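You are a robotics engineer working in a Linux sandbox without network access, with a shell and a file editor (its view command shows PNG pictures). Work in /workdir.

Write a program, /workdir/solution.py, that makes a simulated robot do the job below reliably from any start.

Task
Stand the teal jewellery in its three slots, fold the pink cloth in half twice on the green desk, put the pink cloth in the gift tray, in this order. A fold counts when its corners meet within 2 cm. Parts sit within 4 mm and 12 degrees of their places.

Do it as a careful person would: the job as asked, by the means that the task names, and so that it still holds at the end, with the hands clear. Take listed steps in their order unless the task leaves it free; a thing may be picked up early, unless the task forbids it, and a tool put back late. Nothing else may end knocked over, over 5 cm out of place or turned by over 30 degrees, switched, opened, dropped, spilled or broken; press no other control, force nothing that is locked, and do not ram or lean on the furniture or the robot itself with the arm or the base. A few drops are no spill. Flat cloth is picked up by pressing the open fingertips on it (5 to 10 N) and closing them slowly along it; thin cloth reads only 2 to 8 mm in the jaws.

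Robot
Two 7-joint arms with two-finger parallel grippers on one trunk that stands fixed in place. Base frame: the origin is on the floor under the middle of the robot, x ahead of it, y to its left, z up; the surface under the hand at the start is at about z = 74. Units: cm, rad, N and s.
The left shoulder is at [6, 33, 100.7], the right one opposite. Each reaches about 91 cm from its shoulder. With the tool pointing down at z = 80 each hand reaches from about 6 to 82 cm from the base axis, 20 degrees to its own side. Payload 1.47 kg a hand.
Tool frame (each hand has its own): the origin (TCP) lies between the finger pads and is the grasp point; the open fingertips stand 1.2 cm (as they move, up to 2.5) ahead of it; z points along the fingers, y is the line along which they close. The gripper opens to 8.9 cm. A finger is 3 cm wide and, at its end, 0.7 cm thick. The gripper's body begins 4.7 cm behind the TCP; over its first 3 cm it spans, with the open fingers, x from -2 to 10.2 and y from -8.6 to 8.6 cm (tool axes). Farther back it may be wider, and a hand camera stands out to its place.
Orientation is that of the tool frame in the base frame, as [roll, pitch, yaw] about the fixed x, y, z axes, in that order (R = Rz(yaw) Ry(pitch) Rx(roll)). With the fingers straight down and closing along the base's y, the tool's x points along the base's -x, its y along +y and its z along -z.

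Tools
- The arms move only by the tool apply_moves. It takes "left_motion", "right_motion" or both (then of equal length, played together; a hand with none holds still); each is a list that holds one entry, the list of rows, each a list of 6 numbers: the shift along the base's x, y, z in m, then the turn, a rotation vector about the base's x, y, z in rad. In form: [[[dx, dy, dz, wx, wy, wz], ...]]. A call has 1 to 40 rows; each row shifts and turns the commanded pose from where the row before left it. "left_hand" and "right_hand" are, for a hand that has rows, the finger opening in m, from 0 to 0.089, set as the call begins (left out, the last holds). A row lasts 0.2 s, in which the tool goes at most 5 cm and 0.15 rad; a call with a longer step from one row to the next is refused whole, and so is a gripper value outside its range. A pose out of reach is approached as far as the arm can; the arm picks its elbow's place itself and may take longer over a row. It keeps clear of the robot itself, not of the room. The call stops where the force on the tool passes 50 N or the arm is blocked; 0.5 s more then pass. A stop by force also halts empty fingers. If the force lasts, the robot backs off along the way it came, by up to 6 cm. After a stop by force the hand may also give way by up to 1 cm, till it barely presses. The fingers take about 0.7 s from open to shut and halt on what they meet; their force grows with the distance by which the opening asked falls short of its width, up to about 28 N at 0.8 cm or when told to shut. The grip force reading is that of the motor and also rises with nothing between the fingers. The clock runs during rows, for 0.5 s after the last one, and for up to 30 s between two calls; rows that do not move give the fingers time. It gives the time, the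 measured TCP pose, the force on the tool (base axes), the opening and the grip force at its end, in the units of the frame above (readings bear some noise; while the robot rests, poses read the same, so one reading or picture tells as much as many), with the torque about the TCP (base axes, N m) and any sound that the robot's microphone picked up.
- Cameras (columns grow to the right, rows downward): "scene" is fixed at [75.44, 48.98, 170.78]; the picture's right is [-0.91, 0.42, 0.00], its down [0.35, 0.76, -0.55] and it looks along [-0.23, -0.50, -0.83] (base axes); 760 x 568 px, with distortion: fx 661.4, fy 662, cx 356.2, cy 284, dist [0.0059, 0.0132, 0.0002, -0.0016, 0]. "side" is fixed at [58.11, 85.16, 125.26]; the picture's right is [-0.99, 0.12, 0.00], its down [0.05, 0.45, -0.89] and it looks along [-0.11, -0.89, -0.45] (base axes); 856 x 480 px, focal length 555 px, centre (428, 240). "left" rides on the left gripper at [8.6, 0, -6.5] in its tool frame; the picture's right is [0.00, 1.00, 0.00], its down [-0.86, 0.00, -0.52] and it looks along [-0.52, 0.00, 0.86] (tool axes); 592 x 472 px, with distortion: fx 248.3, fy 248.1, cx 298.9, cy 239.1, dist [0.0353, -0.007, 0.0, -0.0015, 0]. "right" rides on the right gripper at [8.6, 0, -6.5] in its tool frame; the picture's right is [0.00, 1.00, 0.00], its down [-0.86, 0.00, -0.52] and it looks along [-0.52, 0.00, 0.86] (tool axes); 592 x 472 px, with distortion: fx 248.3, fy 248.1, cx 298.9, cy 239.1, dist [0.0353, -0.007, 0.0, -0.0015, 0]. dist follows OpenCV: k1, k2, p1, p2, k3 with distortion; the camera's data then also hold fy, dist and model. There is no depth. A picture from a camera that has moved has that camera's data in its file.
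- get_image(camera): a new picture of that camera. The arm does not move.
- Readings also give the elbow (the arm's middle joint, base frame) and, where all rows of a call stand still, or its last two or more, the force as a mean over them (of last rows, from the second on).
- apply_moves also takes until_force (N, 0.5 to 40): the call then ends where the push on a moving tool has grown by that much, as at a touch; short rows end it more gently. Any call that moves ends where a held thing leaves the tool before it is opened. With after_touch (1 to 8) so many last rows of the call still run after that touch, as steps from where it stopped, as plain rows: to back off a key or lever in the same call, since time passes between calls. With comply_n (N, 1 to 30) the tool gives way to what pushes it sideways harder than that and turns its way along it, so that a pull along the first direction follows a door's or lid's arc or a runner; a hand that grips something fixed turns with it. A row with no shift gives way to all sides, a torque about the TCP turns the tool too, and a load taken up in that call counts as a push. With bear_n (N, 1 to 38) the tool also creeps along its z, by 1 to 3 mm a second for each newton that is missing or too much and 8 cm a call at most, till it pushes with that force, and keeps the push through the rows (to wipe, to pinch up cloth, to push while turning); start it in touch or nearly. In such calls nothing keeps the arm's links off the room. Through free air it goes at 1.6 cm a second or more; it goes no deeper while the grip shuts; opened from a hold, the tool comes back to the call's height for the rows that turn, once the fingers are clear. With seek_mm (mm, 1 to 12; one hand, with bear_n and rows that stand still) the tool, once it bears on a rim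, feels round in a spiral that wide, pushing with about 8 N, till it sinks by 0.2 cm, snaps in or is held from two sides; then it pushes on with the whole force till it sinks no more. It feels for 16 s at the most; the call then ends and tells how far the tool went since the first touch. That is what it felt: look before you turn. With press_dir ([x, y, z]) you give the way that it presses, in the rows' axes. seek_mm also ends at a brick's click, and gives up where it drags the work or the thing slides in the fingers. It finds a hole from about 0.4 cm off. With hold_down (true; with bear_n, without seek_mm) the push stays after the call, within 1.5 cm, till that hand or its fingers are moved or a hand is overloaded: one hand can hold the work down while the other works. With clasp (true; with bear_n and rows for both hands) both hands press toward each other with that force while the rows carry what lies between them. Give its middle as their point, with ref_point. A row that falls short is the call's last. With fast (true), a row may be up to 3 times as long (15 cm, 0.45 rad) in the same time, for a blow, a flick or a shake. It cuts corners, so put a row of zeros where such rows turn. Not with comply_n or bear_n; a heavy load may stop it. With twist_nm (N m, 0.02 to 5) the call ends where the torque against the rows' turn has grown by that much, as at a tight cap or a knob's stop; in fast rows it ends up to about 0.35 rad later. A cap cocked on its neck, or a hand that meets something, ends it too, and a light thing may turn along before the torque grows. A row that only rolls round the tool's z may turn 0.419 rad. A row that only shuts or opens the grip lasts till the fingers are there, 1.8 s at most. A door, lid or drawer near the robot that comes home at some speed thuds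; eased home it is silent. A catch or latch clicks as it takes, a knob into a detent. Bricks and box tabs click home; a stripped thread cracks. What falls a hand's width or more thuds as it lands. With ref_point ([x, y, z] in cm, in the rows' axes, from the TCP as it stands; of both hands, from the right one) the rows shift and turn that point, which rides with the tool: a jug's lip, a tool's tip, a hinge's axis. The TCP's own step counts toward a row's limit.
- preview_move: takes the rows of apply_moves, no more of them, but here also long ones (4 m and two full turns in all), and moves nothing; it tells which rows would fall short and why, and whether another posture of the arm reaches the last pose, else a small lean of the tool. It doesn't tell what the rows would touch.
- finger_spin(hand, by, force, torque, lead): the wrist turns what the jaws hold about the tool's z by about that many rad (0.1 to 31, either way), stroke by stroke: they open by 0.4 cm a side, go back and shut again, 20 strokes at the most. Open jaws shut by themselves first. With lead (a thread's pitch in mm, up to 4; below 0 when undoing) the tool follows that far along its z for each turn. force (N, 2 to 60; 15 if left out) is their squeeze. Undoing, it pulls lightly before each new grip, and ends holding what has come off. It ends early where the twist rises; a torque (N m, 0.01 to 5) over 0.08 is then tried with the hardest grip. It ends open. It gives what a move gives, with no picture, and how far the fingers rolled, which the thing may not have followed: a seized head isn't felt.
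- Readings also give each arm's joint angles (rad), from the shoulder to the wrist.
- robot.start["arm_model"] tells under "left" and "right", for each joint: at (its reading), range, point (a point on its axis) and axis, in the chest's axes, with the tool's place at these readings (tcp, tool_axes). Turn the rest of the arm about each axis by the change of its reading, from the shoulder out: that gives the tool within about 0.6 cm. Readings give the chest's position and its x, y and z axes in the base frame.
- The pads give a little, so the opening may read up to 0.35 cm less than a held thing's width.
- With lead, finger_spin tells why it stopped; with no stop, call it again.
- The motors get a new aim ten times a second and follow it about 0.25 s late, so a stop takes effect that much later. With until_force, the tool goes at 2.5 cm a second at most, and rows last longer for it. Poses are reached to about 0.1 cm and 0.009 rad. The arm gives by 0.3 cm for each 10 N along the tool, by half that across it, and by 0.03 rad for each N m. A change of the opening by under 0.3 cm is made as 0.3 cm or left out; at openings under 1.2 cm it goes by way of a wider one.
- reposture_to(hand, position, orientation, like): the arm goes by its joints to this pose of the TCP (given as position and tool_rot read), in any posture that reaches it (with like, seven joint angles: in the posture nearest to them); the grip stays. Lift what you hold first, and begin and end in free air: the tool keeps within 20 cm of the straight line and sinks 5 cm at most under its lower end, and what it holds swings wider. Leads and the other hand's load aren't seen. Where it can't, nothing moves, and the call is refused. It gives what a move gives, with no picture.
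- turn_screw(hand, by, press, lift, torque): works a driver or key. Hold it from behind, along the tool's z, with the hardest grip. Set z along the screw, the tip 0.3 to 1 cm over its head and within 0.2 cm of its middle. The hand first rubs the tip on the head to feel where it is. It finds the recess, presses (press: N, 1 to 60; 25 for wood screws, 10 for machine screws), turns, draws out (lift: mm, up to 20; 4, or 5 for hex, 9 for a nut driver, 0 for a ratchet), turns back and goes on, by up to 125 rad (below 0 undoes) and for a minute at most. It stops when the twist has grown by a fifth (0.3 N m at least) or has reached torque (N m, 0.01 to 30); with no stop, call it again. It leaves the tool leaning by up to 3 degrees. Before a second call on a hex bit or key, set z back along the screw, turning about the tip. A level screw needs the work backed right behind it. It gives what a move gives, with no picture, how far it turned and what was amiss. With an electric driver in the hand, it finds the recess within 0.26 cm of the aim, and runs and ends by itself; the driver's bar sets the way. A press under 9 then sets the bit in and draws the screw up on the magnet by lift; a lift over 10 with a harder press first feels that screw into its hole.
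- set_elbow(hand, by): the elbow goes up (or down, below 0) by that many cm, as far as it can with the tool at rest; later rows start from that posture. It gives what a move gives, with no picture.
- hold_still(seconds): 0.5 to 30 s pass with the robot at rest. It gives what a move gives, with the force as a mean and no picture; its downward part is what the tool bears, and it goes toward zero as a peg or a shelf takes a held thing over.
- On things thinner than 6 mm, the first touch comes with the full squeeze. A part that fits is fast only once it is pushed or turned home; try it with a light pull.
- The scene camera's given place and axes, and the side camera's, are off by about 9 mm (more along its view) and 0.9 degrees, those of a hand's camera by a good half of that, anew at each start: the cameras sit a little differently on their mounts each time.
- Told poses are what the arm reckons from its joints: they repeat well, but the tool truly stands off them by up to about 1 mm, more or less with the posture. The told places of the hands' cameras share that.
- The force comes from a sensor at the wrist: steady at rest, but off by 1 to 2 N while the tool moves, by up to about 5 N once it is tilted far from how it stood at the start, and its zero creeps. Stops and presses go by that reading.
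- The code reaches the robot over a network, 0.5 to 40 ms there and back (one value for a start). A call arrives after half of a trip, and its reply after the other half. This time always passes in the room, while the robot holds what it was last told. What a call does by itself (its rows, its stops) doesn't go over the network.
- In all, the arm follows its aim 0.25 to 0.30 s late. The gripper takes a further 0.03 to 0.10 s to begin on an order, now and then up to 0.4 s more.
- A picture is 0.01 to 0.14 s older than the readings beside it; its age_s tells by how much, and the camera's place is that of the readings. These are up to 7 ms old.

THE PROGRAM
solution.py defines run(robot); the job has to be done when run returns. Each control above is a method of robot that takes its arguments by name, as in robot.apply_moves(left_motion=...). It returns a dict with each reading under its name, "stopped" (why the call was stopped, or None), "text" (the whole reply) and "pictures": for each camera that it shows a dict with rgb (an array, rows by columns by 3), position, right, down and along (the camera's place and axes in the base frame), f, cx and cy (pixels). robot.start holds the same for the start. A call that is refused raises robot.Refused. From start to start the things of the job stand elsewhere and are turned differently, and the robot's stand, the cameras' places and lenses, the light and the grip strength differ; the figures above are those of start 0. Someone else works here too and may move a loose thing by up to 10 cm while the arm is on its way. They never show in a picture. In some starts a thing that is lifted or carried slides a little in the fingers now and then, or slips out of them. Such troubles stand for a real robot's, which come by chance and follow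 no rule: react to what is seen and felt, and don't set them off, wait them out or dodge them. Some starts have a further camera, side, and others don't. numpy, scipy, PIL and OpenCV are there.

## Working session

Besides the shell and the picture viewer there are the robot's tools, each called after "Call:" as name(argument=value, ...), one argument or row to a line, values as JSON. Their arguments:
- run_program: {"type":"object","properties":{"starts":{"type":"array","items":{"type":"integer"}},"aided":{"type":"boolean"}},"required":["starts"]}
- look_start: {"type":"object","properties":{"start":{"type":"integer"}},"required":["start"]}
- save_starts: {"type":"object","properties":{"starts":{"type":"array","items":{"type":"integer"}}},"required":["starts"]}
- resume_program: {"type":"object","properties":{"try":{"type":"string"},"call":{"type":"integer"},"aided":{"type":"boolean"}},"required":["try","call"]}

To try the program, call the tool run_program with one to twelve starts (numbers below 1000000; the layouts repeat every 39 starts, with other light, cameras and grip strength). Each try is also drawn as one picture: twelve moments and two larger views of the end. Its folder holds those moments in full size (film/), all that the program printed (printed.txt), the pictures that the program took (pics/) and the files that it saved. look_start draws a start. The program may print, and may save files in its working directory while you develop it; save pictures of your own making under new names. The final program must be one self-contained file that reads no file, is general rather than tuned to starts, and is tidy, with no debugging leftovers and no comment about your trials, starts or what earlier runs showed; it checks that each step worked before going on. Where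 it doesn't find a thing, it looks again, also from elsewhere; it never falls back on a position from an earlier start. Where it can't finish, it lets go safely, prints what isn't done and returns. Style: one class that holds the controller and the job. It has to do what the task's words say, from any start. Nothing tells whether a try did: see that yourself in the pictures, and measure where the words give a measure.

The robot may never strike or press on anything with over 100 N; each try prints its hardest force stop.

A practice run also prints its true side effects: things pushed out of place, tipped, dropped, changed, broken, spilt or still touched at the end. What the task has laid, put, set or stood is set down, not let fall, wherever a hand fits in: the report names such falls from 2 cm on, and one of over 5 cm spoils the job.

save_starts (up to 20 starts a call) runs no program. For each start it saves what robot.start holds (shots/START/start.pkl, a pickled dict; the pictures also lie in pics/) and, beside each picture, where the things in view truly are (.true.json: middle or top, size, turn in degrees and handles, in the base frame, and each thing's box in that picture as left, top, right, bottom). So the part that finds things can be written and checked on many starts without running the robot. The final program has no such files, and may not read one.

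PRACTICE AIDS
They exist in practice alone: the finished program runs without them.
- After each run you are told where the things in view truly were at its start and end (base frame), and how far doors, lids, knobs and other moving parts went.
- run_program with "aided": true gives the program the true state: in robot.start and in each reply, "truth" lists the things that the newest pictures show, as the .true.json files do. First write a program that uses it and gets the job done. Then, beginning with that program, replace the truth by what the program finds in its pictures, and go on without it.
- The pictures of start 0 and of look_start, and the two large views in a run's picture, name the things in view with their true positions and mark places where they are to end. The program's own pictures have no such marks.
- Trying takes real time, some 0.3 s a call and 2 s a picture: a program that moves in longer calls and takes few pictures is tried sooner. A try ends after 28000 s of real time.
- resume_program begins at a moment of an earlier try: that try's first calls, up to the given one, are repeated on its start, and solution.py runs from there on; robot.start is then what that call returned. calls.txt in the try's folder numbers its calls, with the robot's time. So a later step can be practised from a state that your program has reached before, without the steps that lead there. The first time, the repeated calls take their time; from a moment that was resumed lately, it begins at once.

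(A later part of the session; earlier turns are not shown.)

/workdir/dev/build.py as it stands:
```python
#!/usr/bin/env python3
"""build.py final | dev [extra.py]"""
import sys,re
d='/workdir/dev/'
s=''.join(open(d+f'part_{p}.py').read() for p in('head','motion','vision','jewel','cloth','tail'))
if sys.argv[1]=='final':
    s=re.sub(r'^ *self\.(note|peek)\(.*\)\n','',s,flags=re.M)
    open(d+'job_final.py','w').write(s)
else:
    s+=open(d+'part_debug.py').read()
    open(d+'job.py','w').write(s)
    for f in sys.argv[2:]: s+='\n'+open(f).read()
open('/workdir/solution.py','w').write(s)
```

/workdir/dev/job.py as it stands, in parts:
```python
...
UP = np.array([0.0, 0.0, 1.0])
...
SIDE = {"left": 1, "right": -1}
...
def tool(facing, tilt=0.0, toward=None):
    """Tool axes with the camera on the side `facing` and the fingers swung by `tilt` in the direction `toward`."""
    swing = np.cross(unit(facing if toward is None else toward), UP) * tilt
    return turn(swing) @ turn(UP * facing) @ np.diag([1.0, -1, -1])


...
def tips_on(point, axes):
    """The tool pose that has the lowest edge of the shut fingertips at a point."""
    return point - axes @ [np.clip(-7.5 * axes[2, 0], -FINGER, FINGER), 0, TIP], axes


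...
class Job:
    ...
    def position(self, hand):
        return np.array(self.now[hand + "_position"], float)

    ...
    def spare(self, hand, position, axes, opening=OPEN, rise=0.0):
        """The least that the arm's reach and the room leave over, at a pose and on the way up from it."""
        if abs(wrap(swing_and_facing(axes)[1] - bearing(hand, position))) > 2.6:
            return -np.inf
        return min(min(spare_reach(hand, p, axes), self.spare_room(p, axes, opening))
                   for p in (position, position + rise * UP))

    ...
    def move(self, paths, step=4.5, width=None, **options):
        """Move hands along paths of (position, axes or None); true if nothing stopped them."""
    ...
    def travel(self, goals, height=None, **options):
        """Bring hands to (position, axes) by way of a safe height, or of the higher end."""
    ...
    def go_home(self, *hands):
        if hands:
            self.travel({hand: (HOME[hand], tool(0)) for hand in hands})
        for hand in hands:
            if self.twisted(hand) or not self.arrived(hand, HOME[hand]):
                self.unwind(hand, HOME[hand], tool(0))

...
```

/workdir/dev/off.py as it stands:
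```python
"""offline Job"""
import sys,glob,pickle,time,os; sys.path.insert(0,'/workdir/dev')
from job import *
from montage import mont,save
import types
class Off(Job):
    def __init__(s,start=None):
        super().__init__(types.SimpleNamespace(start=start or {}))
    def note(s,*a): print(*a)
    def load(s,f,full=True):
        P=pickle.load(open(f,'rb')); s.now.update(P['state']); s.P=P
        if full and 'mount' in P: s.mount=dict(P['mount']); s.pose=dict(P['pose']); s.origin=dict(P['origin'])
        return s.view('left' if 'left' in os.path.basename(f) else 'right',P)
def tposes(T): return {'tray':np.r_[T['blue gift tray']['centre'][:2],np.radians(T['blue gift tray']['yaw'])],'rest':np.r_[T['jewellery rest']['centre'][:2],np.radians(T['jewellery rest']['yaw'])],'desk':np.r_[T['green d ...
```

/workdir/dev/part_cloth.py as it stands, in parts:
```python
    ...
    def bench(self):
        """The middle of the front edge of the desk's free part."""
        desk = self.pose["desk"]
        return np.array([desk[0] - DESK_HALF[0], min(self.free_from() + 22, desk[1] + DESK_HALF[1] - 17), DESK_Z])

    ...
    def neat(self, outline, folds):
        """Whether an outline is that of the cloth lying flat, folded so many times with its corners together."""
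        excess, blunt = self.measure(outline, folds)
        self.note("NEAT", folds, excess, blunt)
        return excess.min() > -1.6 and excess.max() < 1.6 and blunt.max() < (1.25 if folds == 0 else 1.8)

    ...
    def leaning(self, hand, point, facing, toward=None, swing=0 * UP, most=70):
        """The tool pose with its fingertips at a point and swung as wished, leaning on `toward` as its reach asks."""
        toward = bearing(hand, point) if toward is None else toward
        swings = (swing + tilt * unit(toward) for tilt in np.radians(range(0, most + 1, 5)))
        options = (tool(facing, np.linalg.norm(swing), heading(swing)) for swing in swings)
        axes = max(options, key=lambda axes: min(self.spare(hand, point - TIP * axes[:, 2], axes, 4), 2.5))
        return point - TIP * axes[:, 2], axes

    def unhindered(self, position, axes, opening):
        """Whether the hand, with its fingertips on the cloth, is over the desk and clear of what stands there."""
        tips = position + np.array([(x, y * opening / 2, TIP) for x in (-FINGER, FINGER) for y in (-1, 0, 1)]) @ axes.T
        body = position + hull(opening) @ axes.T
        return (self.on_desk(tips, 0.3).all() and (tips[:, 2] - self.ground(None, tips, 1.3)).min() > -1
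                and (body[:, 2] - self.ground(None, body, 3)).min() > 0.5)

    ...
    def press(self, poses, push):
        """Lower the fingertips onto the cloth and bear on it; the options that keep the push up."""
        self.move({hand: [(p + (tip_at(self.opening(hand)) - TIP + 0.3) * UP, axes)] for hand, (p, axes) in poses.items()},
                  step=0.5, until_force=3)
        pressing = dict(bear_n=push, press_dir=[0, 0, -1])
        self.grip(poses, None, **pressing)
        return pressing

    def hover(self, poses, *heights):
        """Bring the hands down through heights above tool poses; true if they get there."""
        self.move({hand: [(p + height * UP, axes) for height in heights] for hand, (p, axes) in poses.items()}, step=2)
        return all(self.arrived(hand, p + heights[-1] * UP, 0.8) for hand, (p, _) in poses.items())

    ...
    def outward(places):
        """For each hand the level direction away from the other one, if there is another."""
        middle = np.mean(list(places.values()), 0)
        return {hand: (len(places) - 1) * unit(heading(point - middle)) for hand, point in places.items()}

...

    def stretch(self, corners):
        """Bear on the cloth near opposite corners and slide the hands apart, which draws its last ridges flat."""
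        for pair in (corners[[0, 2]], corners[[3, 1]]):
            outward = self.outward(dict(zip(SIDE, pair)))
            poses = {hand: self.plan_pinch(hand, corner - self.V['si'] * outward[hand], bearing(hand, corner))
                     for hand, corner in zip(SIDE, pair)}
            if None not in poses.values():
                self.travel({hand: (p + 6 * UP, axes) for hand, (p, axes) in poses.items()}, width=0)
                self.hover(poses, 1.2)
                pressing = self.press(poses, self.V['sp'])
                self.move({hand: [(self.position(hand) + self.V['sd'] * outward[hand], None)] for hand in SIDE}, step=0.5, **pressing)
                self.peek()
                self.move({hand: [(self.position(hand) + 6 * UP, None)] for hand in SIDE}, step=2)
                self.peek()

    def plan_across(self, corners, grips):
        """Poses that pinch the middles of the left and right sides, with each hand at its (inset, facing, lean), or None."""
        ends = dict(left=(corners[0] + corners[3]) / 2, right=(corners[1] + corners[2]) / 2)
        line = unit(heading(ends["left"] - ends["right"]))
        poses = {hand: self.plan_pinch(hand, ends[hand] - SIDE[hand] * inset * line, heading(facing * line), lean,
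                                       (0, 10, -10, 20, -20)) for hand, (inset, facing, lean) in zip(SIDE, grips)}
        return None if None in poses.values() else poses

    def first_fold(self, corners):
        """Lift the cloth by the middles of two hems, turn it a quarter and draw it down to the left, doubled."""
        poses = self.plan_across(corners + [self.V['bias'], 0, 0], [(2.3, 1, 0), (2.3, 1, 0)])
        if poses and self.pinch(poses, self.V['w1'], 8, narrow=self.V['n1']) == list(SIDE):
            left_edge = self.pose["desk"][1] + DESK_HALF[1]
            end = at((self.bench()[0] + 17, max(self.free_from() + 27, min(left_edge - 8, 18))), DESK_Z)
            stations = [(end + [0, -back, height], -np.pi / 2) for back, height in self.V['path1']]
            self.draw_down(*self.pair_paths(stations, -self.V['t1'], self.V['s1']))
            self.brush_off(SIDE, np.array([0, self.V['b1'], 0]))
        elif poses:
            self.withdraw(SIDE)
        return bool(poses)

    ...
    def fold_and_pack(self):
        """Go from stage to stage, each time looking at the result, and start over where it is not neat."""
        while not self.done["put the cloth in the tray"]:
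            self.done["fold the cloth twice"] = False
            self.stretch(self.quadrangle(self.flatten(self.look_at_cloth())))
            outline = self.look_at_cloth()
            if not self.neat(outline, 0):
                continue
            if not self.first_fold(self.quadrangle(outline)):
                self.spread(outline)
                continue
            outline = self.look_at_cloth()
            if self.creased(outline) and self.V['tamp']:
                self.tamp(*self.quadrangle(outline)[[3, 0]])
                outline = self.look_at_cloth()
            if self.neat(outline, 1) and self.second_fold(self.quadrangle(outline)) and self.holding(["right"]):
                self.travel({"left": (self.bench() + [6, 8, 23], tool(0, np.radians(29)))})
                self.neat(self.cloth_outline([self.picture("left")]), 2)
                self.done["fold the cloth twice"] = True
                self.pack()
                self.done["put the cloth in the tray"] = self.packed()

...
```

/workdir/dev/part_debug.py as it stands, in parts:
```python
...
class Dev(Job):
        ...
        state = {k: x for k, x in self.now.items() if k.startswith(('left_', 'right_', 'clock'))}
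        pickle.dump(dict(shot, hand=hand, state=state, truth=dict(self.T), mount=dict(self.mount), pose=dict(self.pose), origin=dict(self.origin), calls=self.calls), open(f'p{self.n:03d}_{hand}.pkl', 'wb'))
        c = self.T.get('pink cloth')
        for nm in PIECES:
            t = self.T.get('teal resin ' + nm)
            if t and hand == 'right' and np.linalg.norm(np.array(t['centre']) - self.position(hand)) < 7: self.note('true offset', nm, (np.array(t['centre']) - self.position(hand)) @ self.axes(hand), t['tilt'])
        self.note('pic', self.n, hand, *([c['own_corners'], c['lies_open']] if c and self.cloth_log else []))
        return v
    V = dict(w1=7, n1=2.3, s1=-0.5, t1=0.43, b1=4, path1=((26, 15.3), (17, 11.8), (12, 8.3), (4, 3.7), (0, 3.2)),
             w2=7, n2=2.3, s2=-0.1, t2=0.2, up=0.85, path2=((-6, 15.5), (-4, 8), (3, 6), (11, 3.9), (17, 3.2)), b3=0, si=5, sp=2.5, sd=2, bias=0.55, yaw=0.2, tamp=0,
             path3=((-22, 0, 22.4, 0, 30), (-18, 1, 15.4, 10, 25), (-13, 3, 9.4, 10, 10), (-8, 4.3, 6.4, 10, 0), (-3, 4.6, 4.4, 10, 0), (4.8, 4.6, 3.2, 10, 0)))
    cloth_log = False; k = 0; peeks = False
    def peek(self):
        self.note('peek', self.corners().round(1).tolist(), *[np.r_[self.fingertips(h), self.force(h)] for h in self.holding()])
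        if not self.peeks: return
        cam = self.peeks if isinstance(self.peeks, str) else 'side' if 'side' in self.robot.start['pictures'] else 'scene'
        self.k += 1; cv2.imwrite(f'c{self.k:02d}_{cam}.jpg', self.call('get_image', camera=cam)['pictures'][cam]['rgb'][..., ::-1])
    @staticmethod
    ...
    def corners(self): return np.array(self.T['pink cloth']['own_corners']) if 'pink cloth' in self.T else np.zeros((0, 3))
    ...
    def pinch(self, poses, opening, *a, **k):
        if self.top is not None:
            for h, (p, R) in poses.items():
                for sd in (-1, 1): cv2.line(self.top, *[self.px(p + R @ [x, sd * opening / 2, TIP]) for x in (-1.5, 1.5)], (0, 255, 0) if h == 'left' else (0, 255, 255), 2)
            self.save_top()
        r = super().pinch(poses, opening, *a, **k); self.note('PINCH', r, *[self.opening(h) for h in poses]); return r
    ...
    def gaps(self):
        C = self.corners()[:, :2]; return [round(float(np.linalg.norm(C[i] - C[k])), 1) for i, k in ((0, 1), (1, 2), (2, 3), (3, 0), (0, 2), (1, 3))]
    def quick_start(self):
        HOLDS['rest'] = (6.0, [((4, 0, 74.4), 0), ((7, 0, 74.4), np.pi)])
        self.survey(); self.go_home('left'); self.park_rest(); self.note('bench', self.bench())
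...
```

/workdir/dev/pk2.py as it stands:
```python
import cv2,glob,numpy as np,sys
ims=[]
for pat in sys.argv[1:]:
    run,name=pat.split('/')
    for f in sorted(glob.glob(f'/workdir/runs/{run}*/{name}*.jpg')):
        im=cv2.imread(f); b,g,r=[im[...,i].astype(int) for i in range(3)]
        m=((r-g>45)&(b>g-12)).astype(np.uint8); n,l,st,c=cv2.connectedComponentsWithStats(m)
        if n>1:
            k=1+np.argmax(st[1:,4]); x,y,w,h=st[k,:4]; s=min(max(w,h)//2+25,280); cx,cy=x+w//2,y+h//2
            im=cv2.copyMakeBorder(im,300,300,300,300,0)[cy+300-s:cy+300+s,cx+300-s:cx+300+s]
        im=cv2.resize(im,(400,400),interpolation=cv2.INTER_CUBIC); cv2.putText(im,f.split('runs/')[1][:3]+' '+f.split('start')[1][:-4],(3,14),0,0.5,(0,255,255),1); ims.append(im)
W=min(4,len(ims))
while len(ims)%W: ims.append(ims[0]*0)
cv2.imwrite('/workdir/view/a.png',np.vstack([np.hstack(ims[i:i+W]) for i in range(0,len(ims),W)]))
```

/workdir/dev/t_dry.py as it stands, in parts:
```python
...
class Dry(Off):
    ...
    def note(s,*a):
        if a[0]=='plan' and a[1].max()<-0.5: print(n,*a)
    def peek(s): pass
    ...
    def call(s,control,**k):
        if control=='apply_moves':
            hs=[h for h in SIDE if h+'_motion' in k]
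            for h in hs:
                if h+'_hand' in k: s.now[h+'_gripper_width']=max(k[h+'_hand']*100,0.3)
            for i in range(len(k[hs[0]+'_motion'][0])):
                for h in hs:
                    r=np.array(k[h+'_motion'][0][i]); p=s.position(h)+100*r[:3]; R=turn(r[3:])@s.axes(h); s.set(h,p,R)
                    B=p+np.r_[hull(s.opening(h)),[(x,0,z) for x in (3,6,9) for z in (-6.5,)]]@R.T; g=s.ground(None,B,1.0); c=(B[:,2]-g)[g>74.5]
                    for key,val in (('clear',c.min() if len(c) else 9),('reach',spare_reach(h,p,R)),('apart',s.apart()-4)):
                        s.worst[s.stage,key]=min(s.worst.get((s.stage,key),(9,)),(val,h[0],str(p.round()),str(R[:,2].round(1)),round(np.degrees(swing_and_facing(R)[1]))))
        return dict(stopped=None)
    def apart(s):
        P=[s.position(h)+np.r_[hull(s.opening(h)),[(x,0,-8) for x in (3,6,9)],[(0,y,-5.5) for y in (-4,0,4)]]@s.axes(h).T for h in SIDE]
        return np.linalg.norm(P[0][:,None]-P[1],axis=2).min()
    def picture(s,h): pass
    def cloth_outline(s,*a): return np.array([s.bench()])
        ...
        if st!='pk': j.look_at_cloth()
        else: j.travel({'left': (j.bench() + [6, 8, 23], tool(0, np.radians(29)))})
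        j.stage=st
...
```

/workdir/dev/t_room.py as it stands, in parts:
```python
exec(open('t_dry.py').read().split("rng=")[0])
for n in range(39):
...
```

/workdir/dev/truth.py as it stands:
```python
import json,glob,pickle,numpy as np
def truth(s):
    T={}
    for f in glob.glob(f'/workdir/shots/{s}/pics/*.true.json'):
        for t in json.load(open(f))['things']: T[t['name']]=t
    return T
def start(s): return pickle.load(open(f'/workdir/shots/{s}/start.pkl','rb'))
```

View /workdir/view/a.png

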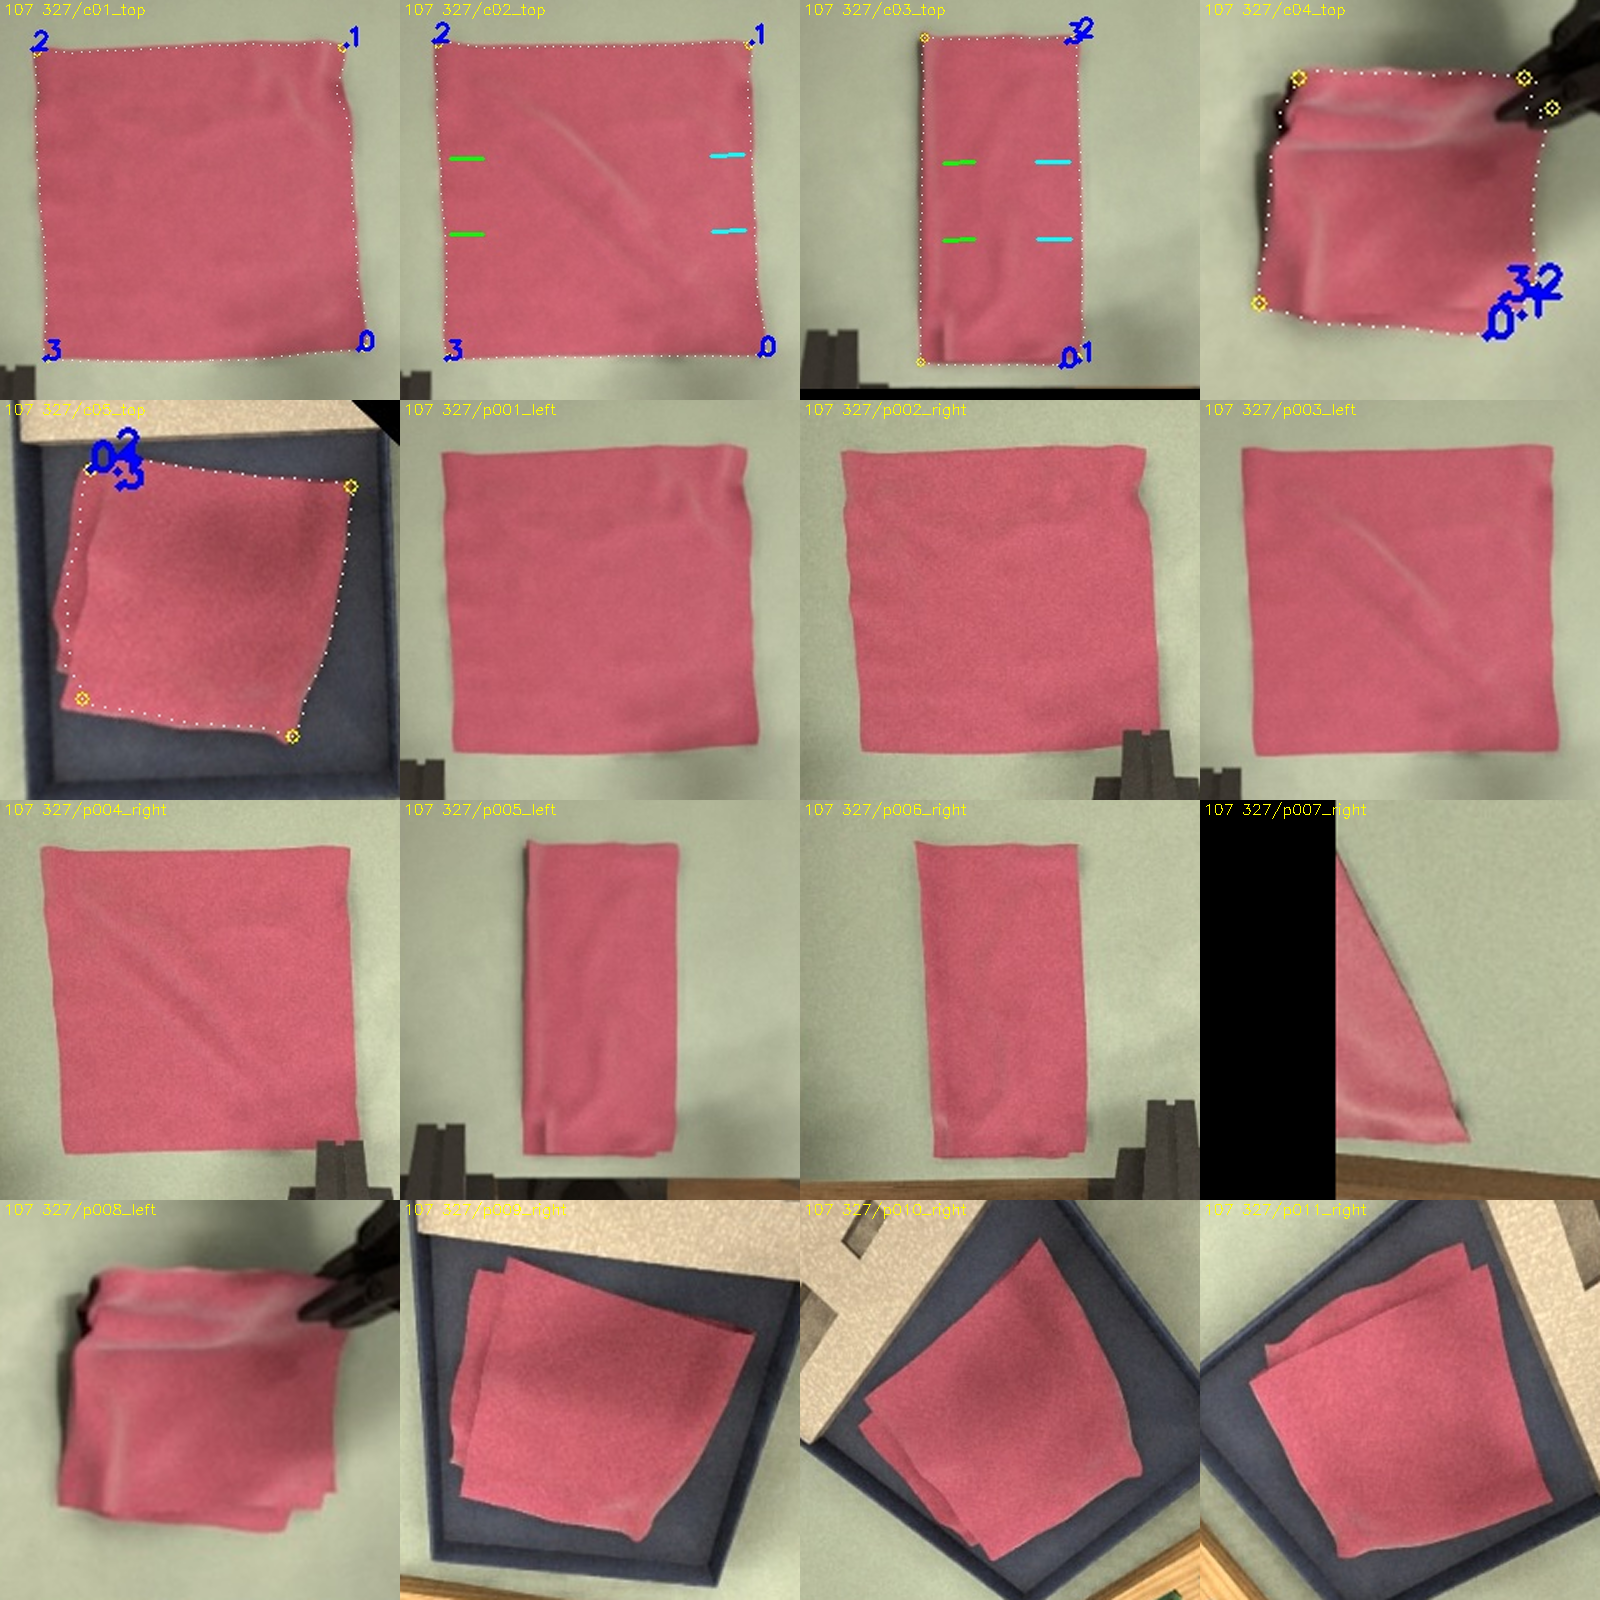

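```bash
cd /workdir/dev; python3 - <<'E'
s=open('part_cloth.py').read()
a=s.index("    def stretch(self"); b=s.index("    def plan_across(self")
s=s[:a]+'''    def stretch(self, corners):
        """Bear on the cloth near both ends of each side and slide the hands apart, which draws its last ridges flat."""
        spots = corners + self.V['si'] * (corners.mean(0) - corners)
        for pair in self.V['sides']:
            ends = dict(zip(SIDE, spots[list(pair)]))
            poses = {hand: tips_on(end, self.leaning(hand, end, SIDE[hand] * np.pi / 4, most=45)[1]) for hand, end in ends.items()}
            if all(self.spare(hand, *pose, 0) > 0.5 and self.unhindered(*pose, 0) for hand, pose in poses.items()):
                self.travel({hand: (p + 5 * UP, axes) for hand, (p, axes) in poses.items()}, width=0)
                self.hover(poses, 1.2)
                pressing = self.press(poses, self.V['sp'])
                self.move({hand: [(self.position(hand) + self.V['sd'] * way, None)] for hand, way in self.outward(ends).items()},
                          step=0.5, **pressing)
                self.move({hand: [(self.position(hand) + 5 * UP, None)] for hand in SIDE}, step=2)
                self.peek()
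            else: self.note('SKIP', pair)

'''+s[b:]
s=s.replace('''                self.travel({"left": (self.bench() + [6, 8, 23], tool(0, np.radians(29)))})
                self.neat(self.cloth_outline([self.picture("left")]), 2)
''','''                self.travel({"left": (self.bench() + [8, 9, 23], tool(0, np.radians(29)))})
                self.neat(self.cloth_outline([self.picture("left")]), 2)
                self.go_home("left")
''')
open('part_cloth.py','w').write(s)
s=open('part_debug.py').read()
s=s.replace("si=5, sp=2.5, sd=2,","si=0.17, sp=2.5, sd=1.2, sides=((3, 2), (0, 1), (2, 1), (3, 0)),").replace("(4, 3.7), (0, 3.2))","(5, 2), (-1, 1.2), (0, 3))").replace("t2=0.2","t2=0.35").replace("(11, 3.9), (17, 3.2))","(11, 2.8), (17.5, 1.6))")
open('part_debug.py','w').write(s)
s=open('t_dry.py').read()
s=s.replace("else: j.travel({'left': (j.bench() + [6, 8, 23], tool(0, np.radians(29)))})","else: j.travel({'left': (j.bench() + [8, 9, 23], tool(0, np.radians(29)))}); j.go_home('left')")
s=s.replace("s.apart()-4","s.apart()-(1.5 if s.stage=='f2' else 4)").replace("        if a[0]=='plan'","        if a[0]=='SKIP': print(n,*a)\n        if a[0]=='plan'")
open('t_dry.py','w').write(s)
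E
python3 build.py dev x29.py; python3 t_dry.py | cut -c1-330 | head -24
```

```text
6 plan [-7.05 -5.13 -0.58  -inf]
9 SKIP (3, 2)
9 [50. 21.] room 22 ["f2 clear 0.8 ('r', '[68.  7. 78.]', '[-0.   0.5 -0.8]', -102)"]
11 SKIP (0, 1)
11 [25. 14.] room 22 ["s apart -0.9 ('l', '[56. 11. 82.]', '[ 0.  0. -1.]', 45)", "lpk reach -0.8 ('l', '[33. 23. 97.]', '[ 0.5  0.  -0.9]', 0)"]
13 [50. 10.] room 22 ["f1 apart -1.6 ('r', '[54. -7. 92.]', '[-0.  -0.4 -0.9]', 0)"]
22 [50. 13.] room 28 ["f1 apart -0.4 ('l', '[78. -5. 91.]', '[ 0.3 -0.6 -0.7]', 0)"]
27 SKIP (0, 1)
27 [25. 13.] room 26 ["s apart -0.9 ('l', '[56.  9. 82.]', '[ 0. -0. -1.]', 45)", "lpk reach -0.2 ('l', '[33. 22. 97.]', '[ 0.5  0.  -0.9]', 0)"]
28 SKIP (3, 2)
35 plan [-0.79 -0.78 -2.56 -6.55]
```

```bash
cd /workdir/dev; echo '[{"run":"084_start327"}]' > variants.json; cat > lg.sh <<'E'
grep -v "^   [ 0-9.]*#" /workdir/runs/$1*/log.txt | grep -v " pic \|NEAT\| shut " | cut -c1-${2:-185} | sed 's/, 74\.1\]/]/g'
E
```

```text
(no output)
```

Call:
resume_program(
  try="084_start327",
  call=95,
  aided=true,
)

```text
start 327: the program ran to its end; ended at 328 s after 76 calls; force stops 0; side effects: none; picture: runs/108_start327/film.png
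truly, at the start (base frame, cm): blue gift tray middle [57.6, -24.9, 75.4], turned -89.0 degrees; teal resin bangle middle [39.3, 26.8, 78.2], turned 103.0 degrees; teal resin ring middle [40.9, 19.6, 76.5], turned 103.0 degrees; teal resin pendant middle [42.1, 14.4, 76.7], turned 103.0 degrees; pink cloth middle [57.7, 21.4, 75.7], its own corners [[57.8, 10.5, 74.1], [52.5, 20.3, 74.1], [64.8, 32.0, 76.3], [60.4, 28.7, 74.7]], 21% lying open; green desk top [54.9, -6.2, 74.0], turned -90.0 degrees; gift tray top [53.9, -24.9, 74.4], turned -89.0 degrees; jewellery rest middle [40.5, 21.7, 75.0], turned -77.0 degrees
truly, at the end (base frame, cm): blue gift tray middle [57.6, -24.9, 75.4], turned -89.0 degrees; teal resin bangle middle [36.3, -17.0, 78.2], turned 87.0 degrees; teal resin ring middle [35.9, -24.8, 76.5], turned 87.0 degrees; teal resin pendant middle [35.7, -30.0, 76.7], turned 87.0 degrees; pink cloth middle [54.2, -25.4, 75.1], its own corners [[62.0, -21.0, 75.0], [63.4, -21.1, 74.6], [62.7, -19.7, 74.5], [59.6, -19.5, 74.8]], 28% lying open; green desk top [54.9, -6.2, 74.0], turned -90.0 degrees; gift tray top [53.9, -24.9, 74.4], turned -89.0 degrees; jewellery rest middle [36.1, -22.8, 75.0], turned -93.0 degrees
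truly, parts that move: door lever turns from 0 (shut) to 40 (open) degrees: -0 at the start, -0 to -0 on the way, -0 at the end
 neat 0 True [-0.  -0.2 -0.8 -0.5] [0.5 0.5 0.5 0.4]
stretch #27  [28.7, 29.1, 29.2, 28.9, 41.5, 40.5]
 neat 0 True [-0.4 -0.3 -0.4 -0. ] [0.6 0.2 0.5 0.5]
first_fold #43 True [[0.8, 2.7], [0.1, 3.3]] top 1.8
 neat 1 True [-0.1 -0.   1.3  0.2] [0.2 0.5 0.5 0.3]
second_fold #61 True [[-0.1, 1.0], [-0.4, -0.5], [0.5, -1.9], [0.2, 1.5]] z [0.1 0.2 0.3 0.2] max 3.4 top 3.8
 neat 2 False [ 1.7 -0.8  0.5 -0.7] [0.5 1.2 1.2 0.9]
pack #69  [[0.1, -0.7], [1.5, -0.8], [0.8, 0.6], [-2.3, 0.8]] z [1.  0.6 0.5 0.8] max 4.1 top 3.0
 neat 2 False [-0.2  1.2  0.4  2.7] [0.9 0.7 0.7 1.4]
packed #76 True [[0.1, -0.7], [1.5, -0.8], [0.8, 0.6], [-2.3, 0.8]] z [1.  0.6 0.5 0.8] max 4.1 top 3.0
```

```bash
cd /workdir/dev; sh lg.sh 108 | head -22; python3 pk2.py 108/c0 108/p009 108/p010 108/p011
```

```text
 183.4 #3 TOP 1 0.97 [[36.7, 0.3, 74.9], [64.8, 1.5], [64.5, 30.5], [35.8, 29.4]] [28.1, 29.0, 28.7, 29.1, 41.0, 40.2]
 192.1 #9 peek [[36.7, 0.4, 74.9], [65.2, 1.3], [64.5, 30.7], [35.7, 29.3]]
 200.0 #15 peek [[36.7, 0.2, 74.8], [65.2, 1.3], [64.6, 30.6], [35.6, 29.4]]
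 208.5 #21 peek [[36.5, 0.0, 74.7], [65.6, 1.3], [64.6, 30.5], [35.8, 29.0]]
 216.6 #27 peek [[36.7, 0.2, 74.7], [65.4, 1.3], [65.2, 30.4], [36.0, 29.1]]
 219.4 #30 TOP 2 0.98 [[36.7, 0.2, 74.7], [65.4, 1.3], [65.2, 30.4], [36.0, 29.1]] [28.7, 29.1, 29.2, 28.9, 41.5, 40.5]
 230.7 #35 peek [[39.2, 0.3, 74.7], [63.2, 1.0], [63.0, 30.5], [38.6, 29.4]]
 237.0 #37 peek [[40.2, 0.1, 74.7], [63.0, 1.0], [63.4, 30.2], [39.5, 29.3]] [50.77 27.43 74.63 -0.5  -0.5   2.3 ] [51.73  3.22 74.47  0.4   0.    1.5 ]
 238.2 #38 PINCH ['left', 'right'] 0.21 0.28
 244.4 #40 peek [[32.7, -2.3, 78.0], [32.0, -5.6, 77.8], [61.1, -4.3, 75.4], [61.3, -3.9, 77.8]] [59.39 -4.58 89.25 -0.7   0.2  -0.3 ] [34.67 -4.64 89.33  0.5   0.    0.1 ]
 249.4 #41 peek [[32.6, 13.8], [31.8, 11.3, 75.2], [61.2, 8.7], [61.3, 11.9]] [59.35 21.46 76.9  -1.2   0.2   0.  ] [34.56 21.44 76.92  0.9  -0.1   0.2 ]
 256.4 #46 TOP 3 0.52 [[32.6, 13.9], [31.8, 11.2, 74.7], [61.2, 8.7], [61.3, 12.0]] [2.8, 29.5, 3.3, 28.8, 29.1, 29.5]
 271.8 #53 peek [[34.7, 12.2], [34.3, 11.1], [58.8, 8.6], [59.0, 11.9]]
 278.2 #55 peek [[35.2, 11.6], [34.8, 10.5], [58.3, 9.0], [59.1, 12.6]] [46.95 21.33 75.15 -0.2   0.2   0.2 ] [46.74 11.9  74.42  0.5  -0.1   0.6 ]
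 279.4 #56 PINCH ['left', 'right'] 0.28 0.28
 285.5 #58 peek [[23.8, 3.4, 77.5], [23.0, 1.8, 77.5], [23.1, 0.8, 77.5], [24.1, 4.1, 77.0]] [24.06 12.13 89.77  0.4  -0.2   0.6 ] [23.92  2.66 89.2   0.3   0.1   0.4 ]
 289.9 #59 peek [[35.9, 2.7], [35.6, 1.2, 74.2], [36.5, -0.2, 74.3], [36.2, 3.3, 74.2]] [47.44 12.21 75.84 -0.4  -0.4   1.1 ] [47.5   2.67 75.36  0.    0.6   0.6 ]
 298.3 #63 TOP 4 0.25 [[35.9, 2.7], [35.7, 1.2, 74.2], [36.6, -0.3, 74.3], [36.3, 3.2, 74.2]] [1.5, 1.7, 3.5, 0.6, 3.1, 2.1]
 301.1 #64 plan [0.99 -inf -inf 0.98]
 309.2 #66 peek [[58.7, -1.1, 86.0], [60.2, -1.2, 86.5], [61.3, -1.4, 87.4], [58.1, -2.5, 85.4]] [53.61 -2.94 96.37  0.4  -0.3  -0.1 ]
 314.2 #67 peek [[62.0, -21.1, 75.0], [63.4, -21.2, 74.6], [62.8, -19.7, 74.5], [59.6, -19.6, 74.8]] [ 58.72 -29.65  77.09   0.3   -0.2    0.2 ]
 328.3 #76 TOP 5 0.28 [[62.0, -21.0, 75.0], [63.4, -21.1, 74.6], [62.7, -19.7, 74.5], [59.6, -19.5, 74.8]] [1.4, 1.6, 3.1, 2.8, 1.5, 4.1]
```

```bash
cd /workdir/dev; for r in 084_start330 084_start335 076_start247; do grep -A9 "R first_fold begin" <(grep -v "^   [ 0-9.]*#" ../runs/$r/log.txt) | grep "shut" | head -1; done; grep -n "pinch(poses" old_cloth_079.py old_cloth_090.py old_cloth_075.py | cut -c1-170; grep -A12 "def first_fold" old_cloth_079.py | cut -c1-170
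```

```text
 195.7 #93 shut 2.93 3.04
 200.3 #99 shut 2.75 2.85
 278.9 #156 shut 0.28 0.36
old_cloth_079.py:320:        hands = self.pinch(poses, opening, 8, 2 * (span > 21 and shown > 0.6))
old_cloth_079.py:395:        if poses and self.pinch(poses, 4, 7) == list(SIDE):
old_cloth_079.py:408:        if poses and self.pinch(poses, 4.9, 8, thickest=0.85) == list(SIDE):
old_cloth_090.py:328:        hands = self.pinch(poses, opening, 8, 2 * (span > 21 and shown > 0.6))
old_cloth_090.py:403:        if poses and self.pinch(poses, self.V['w1'], 8, narrow=self.V['n1']) == list(SIDE):
old_cloth_090.py:416:        if poses and self.pinch(poses, self.V['w2'], 8, narrow=self.V['n2']) == list(SIDE):
old_cloth_075.py:313:        hands = self.pinch(poses, self.V["wide"], 8, self.V["gather"] * (span > 21))
old_cloth_075.py:388:        hands = self.pinch(poses, opening, push)
    def first_fold(self, corners):
        """Lift the cloth by the middles of two hems, turn it a quarter and draw it down to the right, doubled."""
        poses = self.plan_across(corners, [(2.3, 1, 0), (2.3, 1, 0)])
        if poses and self.pinch(poses, 4, 7) == list(SIDE):
            end, way = at((self.bench()[0] + 17, self.free_from() + 9), DESK_Z), -np.pi / 2
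            stations = [(end + [0, left, height], way)
                        for left, height in ((26, 15.3), (17, 11.8), (12, 8.3), (4, 2), (0, 1.2))]
            self.draw_down(*self.pair_paths(stations, np.radians(25)), way, 4)
        elif poses:
            self.withdraw(SIDE)
        return bool(poses)

    def second_fold(self, corners):
```

View /workdir/view/a.png

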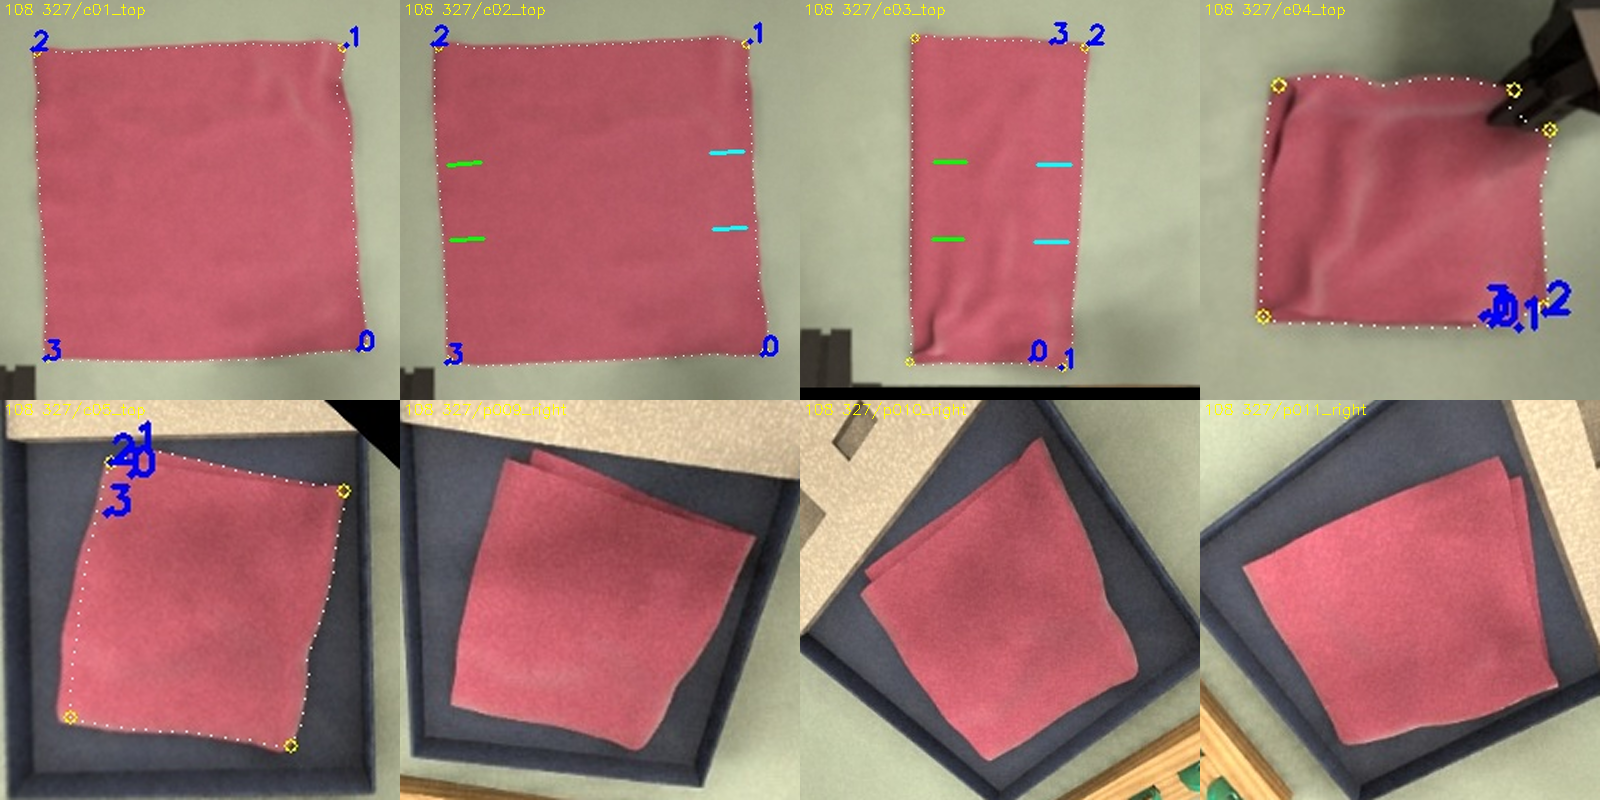

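```bash
cd /workdir/dev; python3 - <<'E'
s=open('part_cloth.py').read()
s=s.replace("self.pinch(poses, self.V['w1'], 8, narrow=self.V['n1'])","self.pinch(poses, 4, 7)").replace("corners + [self.V['bias'], 0, 0]","corners").replace("-self.V['t1'], self.V['s1']","-self.V['t1']")
open('part_cloth.py','w').write(s)
s=open('part_debug.py').read()
s=s.replace("(5, 2), (-1, 1.2), (0, 3))","(4, 2), (0, 1.2))")
open('part_debug.py','w').write(s)
E
cat > x31.py <<'E'
class Enough(Exception): pass
LIMIT = 520
def rel(j):
    C = j.corners(); return f"{(C - C.mean(0))[:, :2].round(1).tolist()} z {np.round(C[:, 2] - 74, 1)} max {max(j.gaps())} top {j.T['pink cloth']['top_z'] - 74:.1f}"
def gap1(j):
    G = j.gaps(); return min(max(G[0], G[2]), max(G[1], G[3]))
def wrap_stage(j, name, st):
    f = getattr(j, name)
    def g(*a, **k):
        st['folding'] = name not in ('packed', 'mend', 'spread')
        if name == 'first_fold': j.V = dict(j.V, **pick(j))
        j.note('R', name, 'begin', j.gaps()); r = f(*a, **k); j.note('R', name, 'end', r if isinstance(r, (bool, np.bool_)) else '', rel(j))
        G = j.gaps(); j.story.append({'first_fold': f'F1={gap1(j)}', 'tamp': f'T={gap1(j)}', 'second_fold': f'F2={max(G)}', 'pack': f'P={max(G)}', 'packed': '|', 'mend': 'm', 'spread': '', 'stretch': 's'}[name]); return r
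    setattr(j, name, g)
def pick(j): return dict(tamp=j.chance.random() < 0.5)
def MAIN(j):
    look = j.look_at_cloth; st = dict(folding=False); neat = j.neat
    def limited():
        if j.now['clock'] > LIMIT + 110 * st['folding']: raise Enough
        return look()
    def lenient(o, folds):
        r = neat(o, folds)
        if folds and not r: j.story.append('x')
        return r if folds == 0 else gap1(j) < 3.2 and max(j.gaps()) > 25 if folds == 1 else True
    j.look_at_cloth = limited; j.neat = lenient
    for n in ('first_fold', 'second_fold', 'pack', 'packed', 'mend', 'spread', 'stretch', 'tamp'): wrap_stage(j, n, st)
    try:
        j.quick_start()
        while j.now['clock'] < LIMIT - 130: j.done = dict.fromkeys(j.done, False); j.fold_and_pack()
    except Enough: pass
    finally: print(' '.join(str(x) for x in j.story if x != '').replace(' 0.', ' .'))
E
python3 build.py dev x31.py; python3 t_dry.py | wc -l
```

```text
11
```

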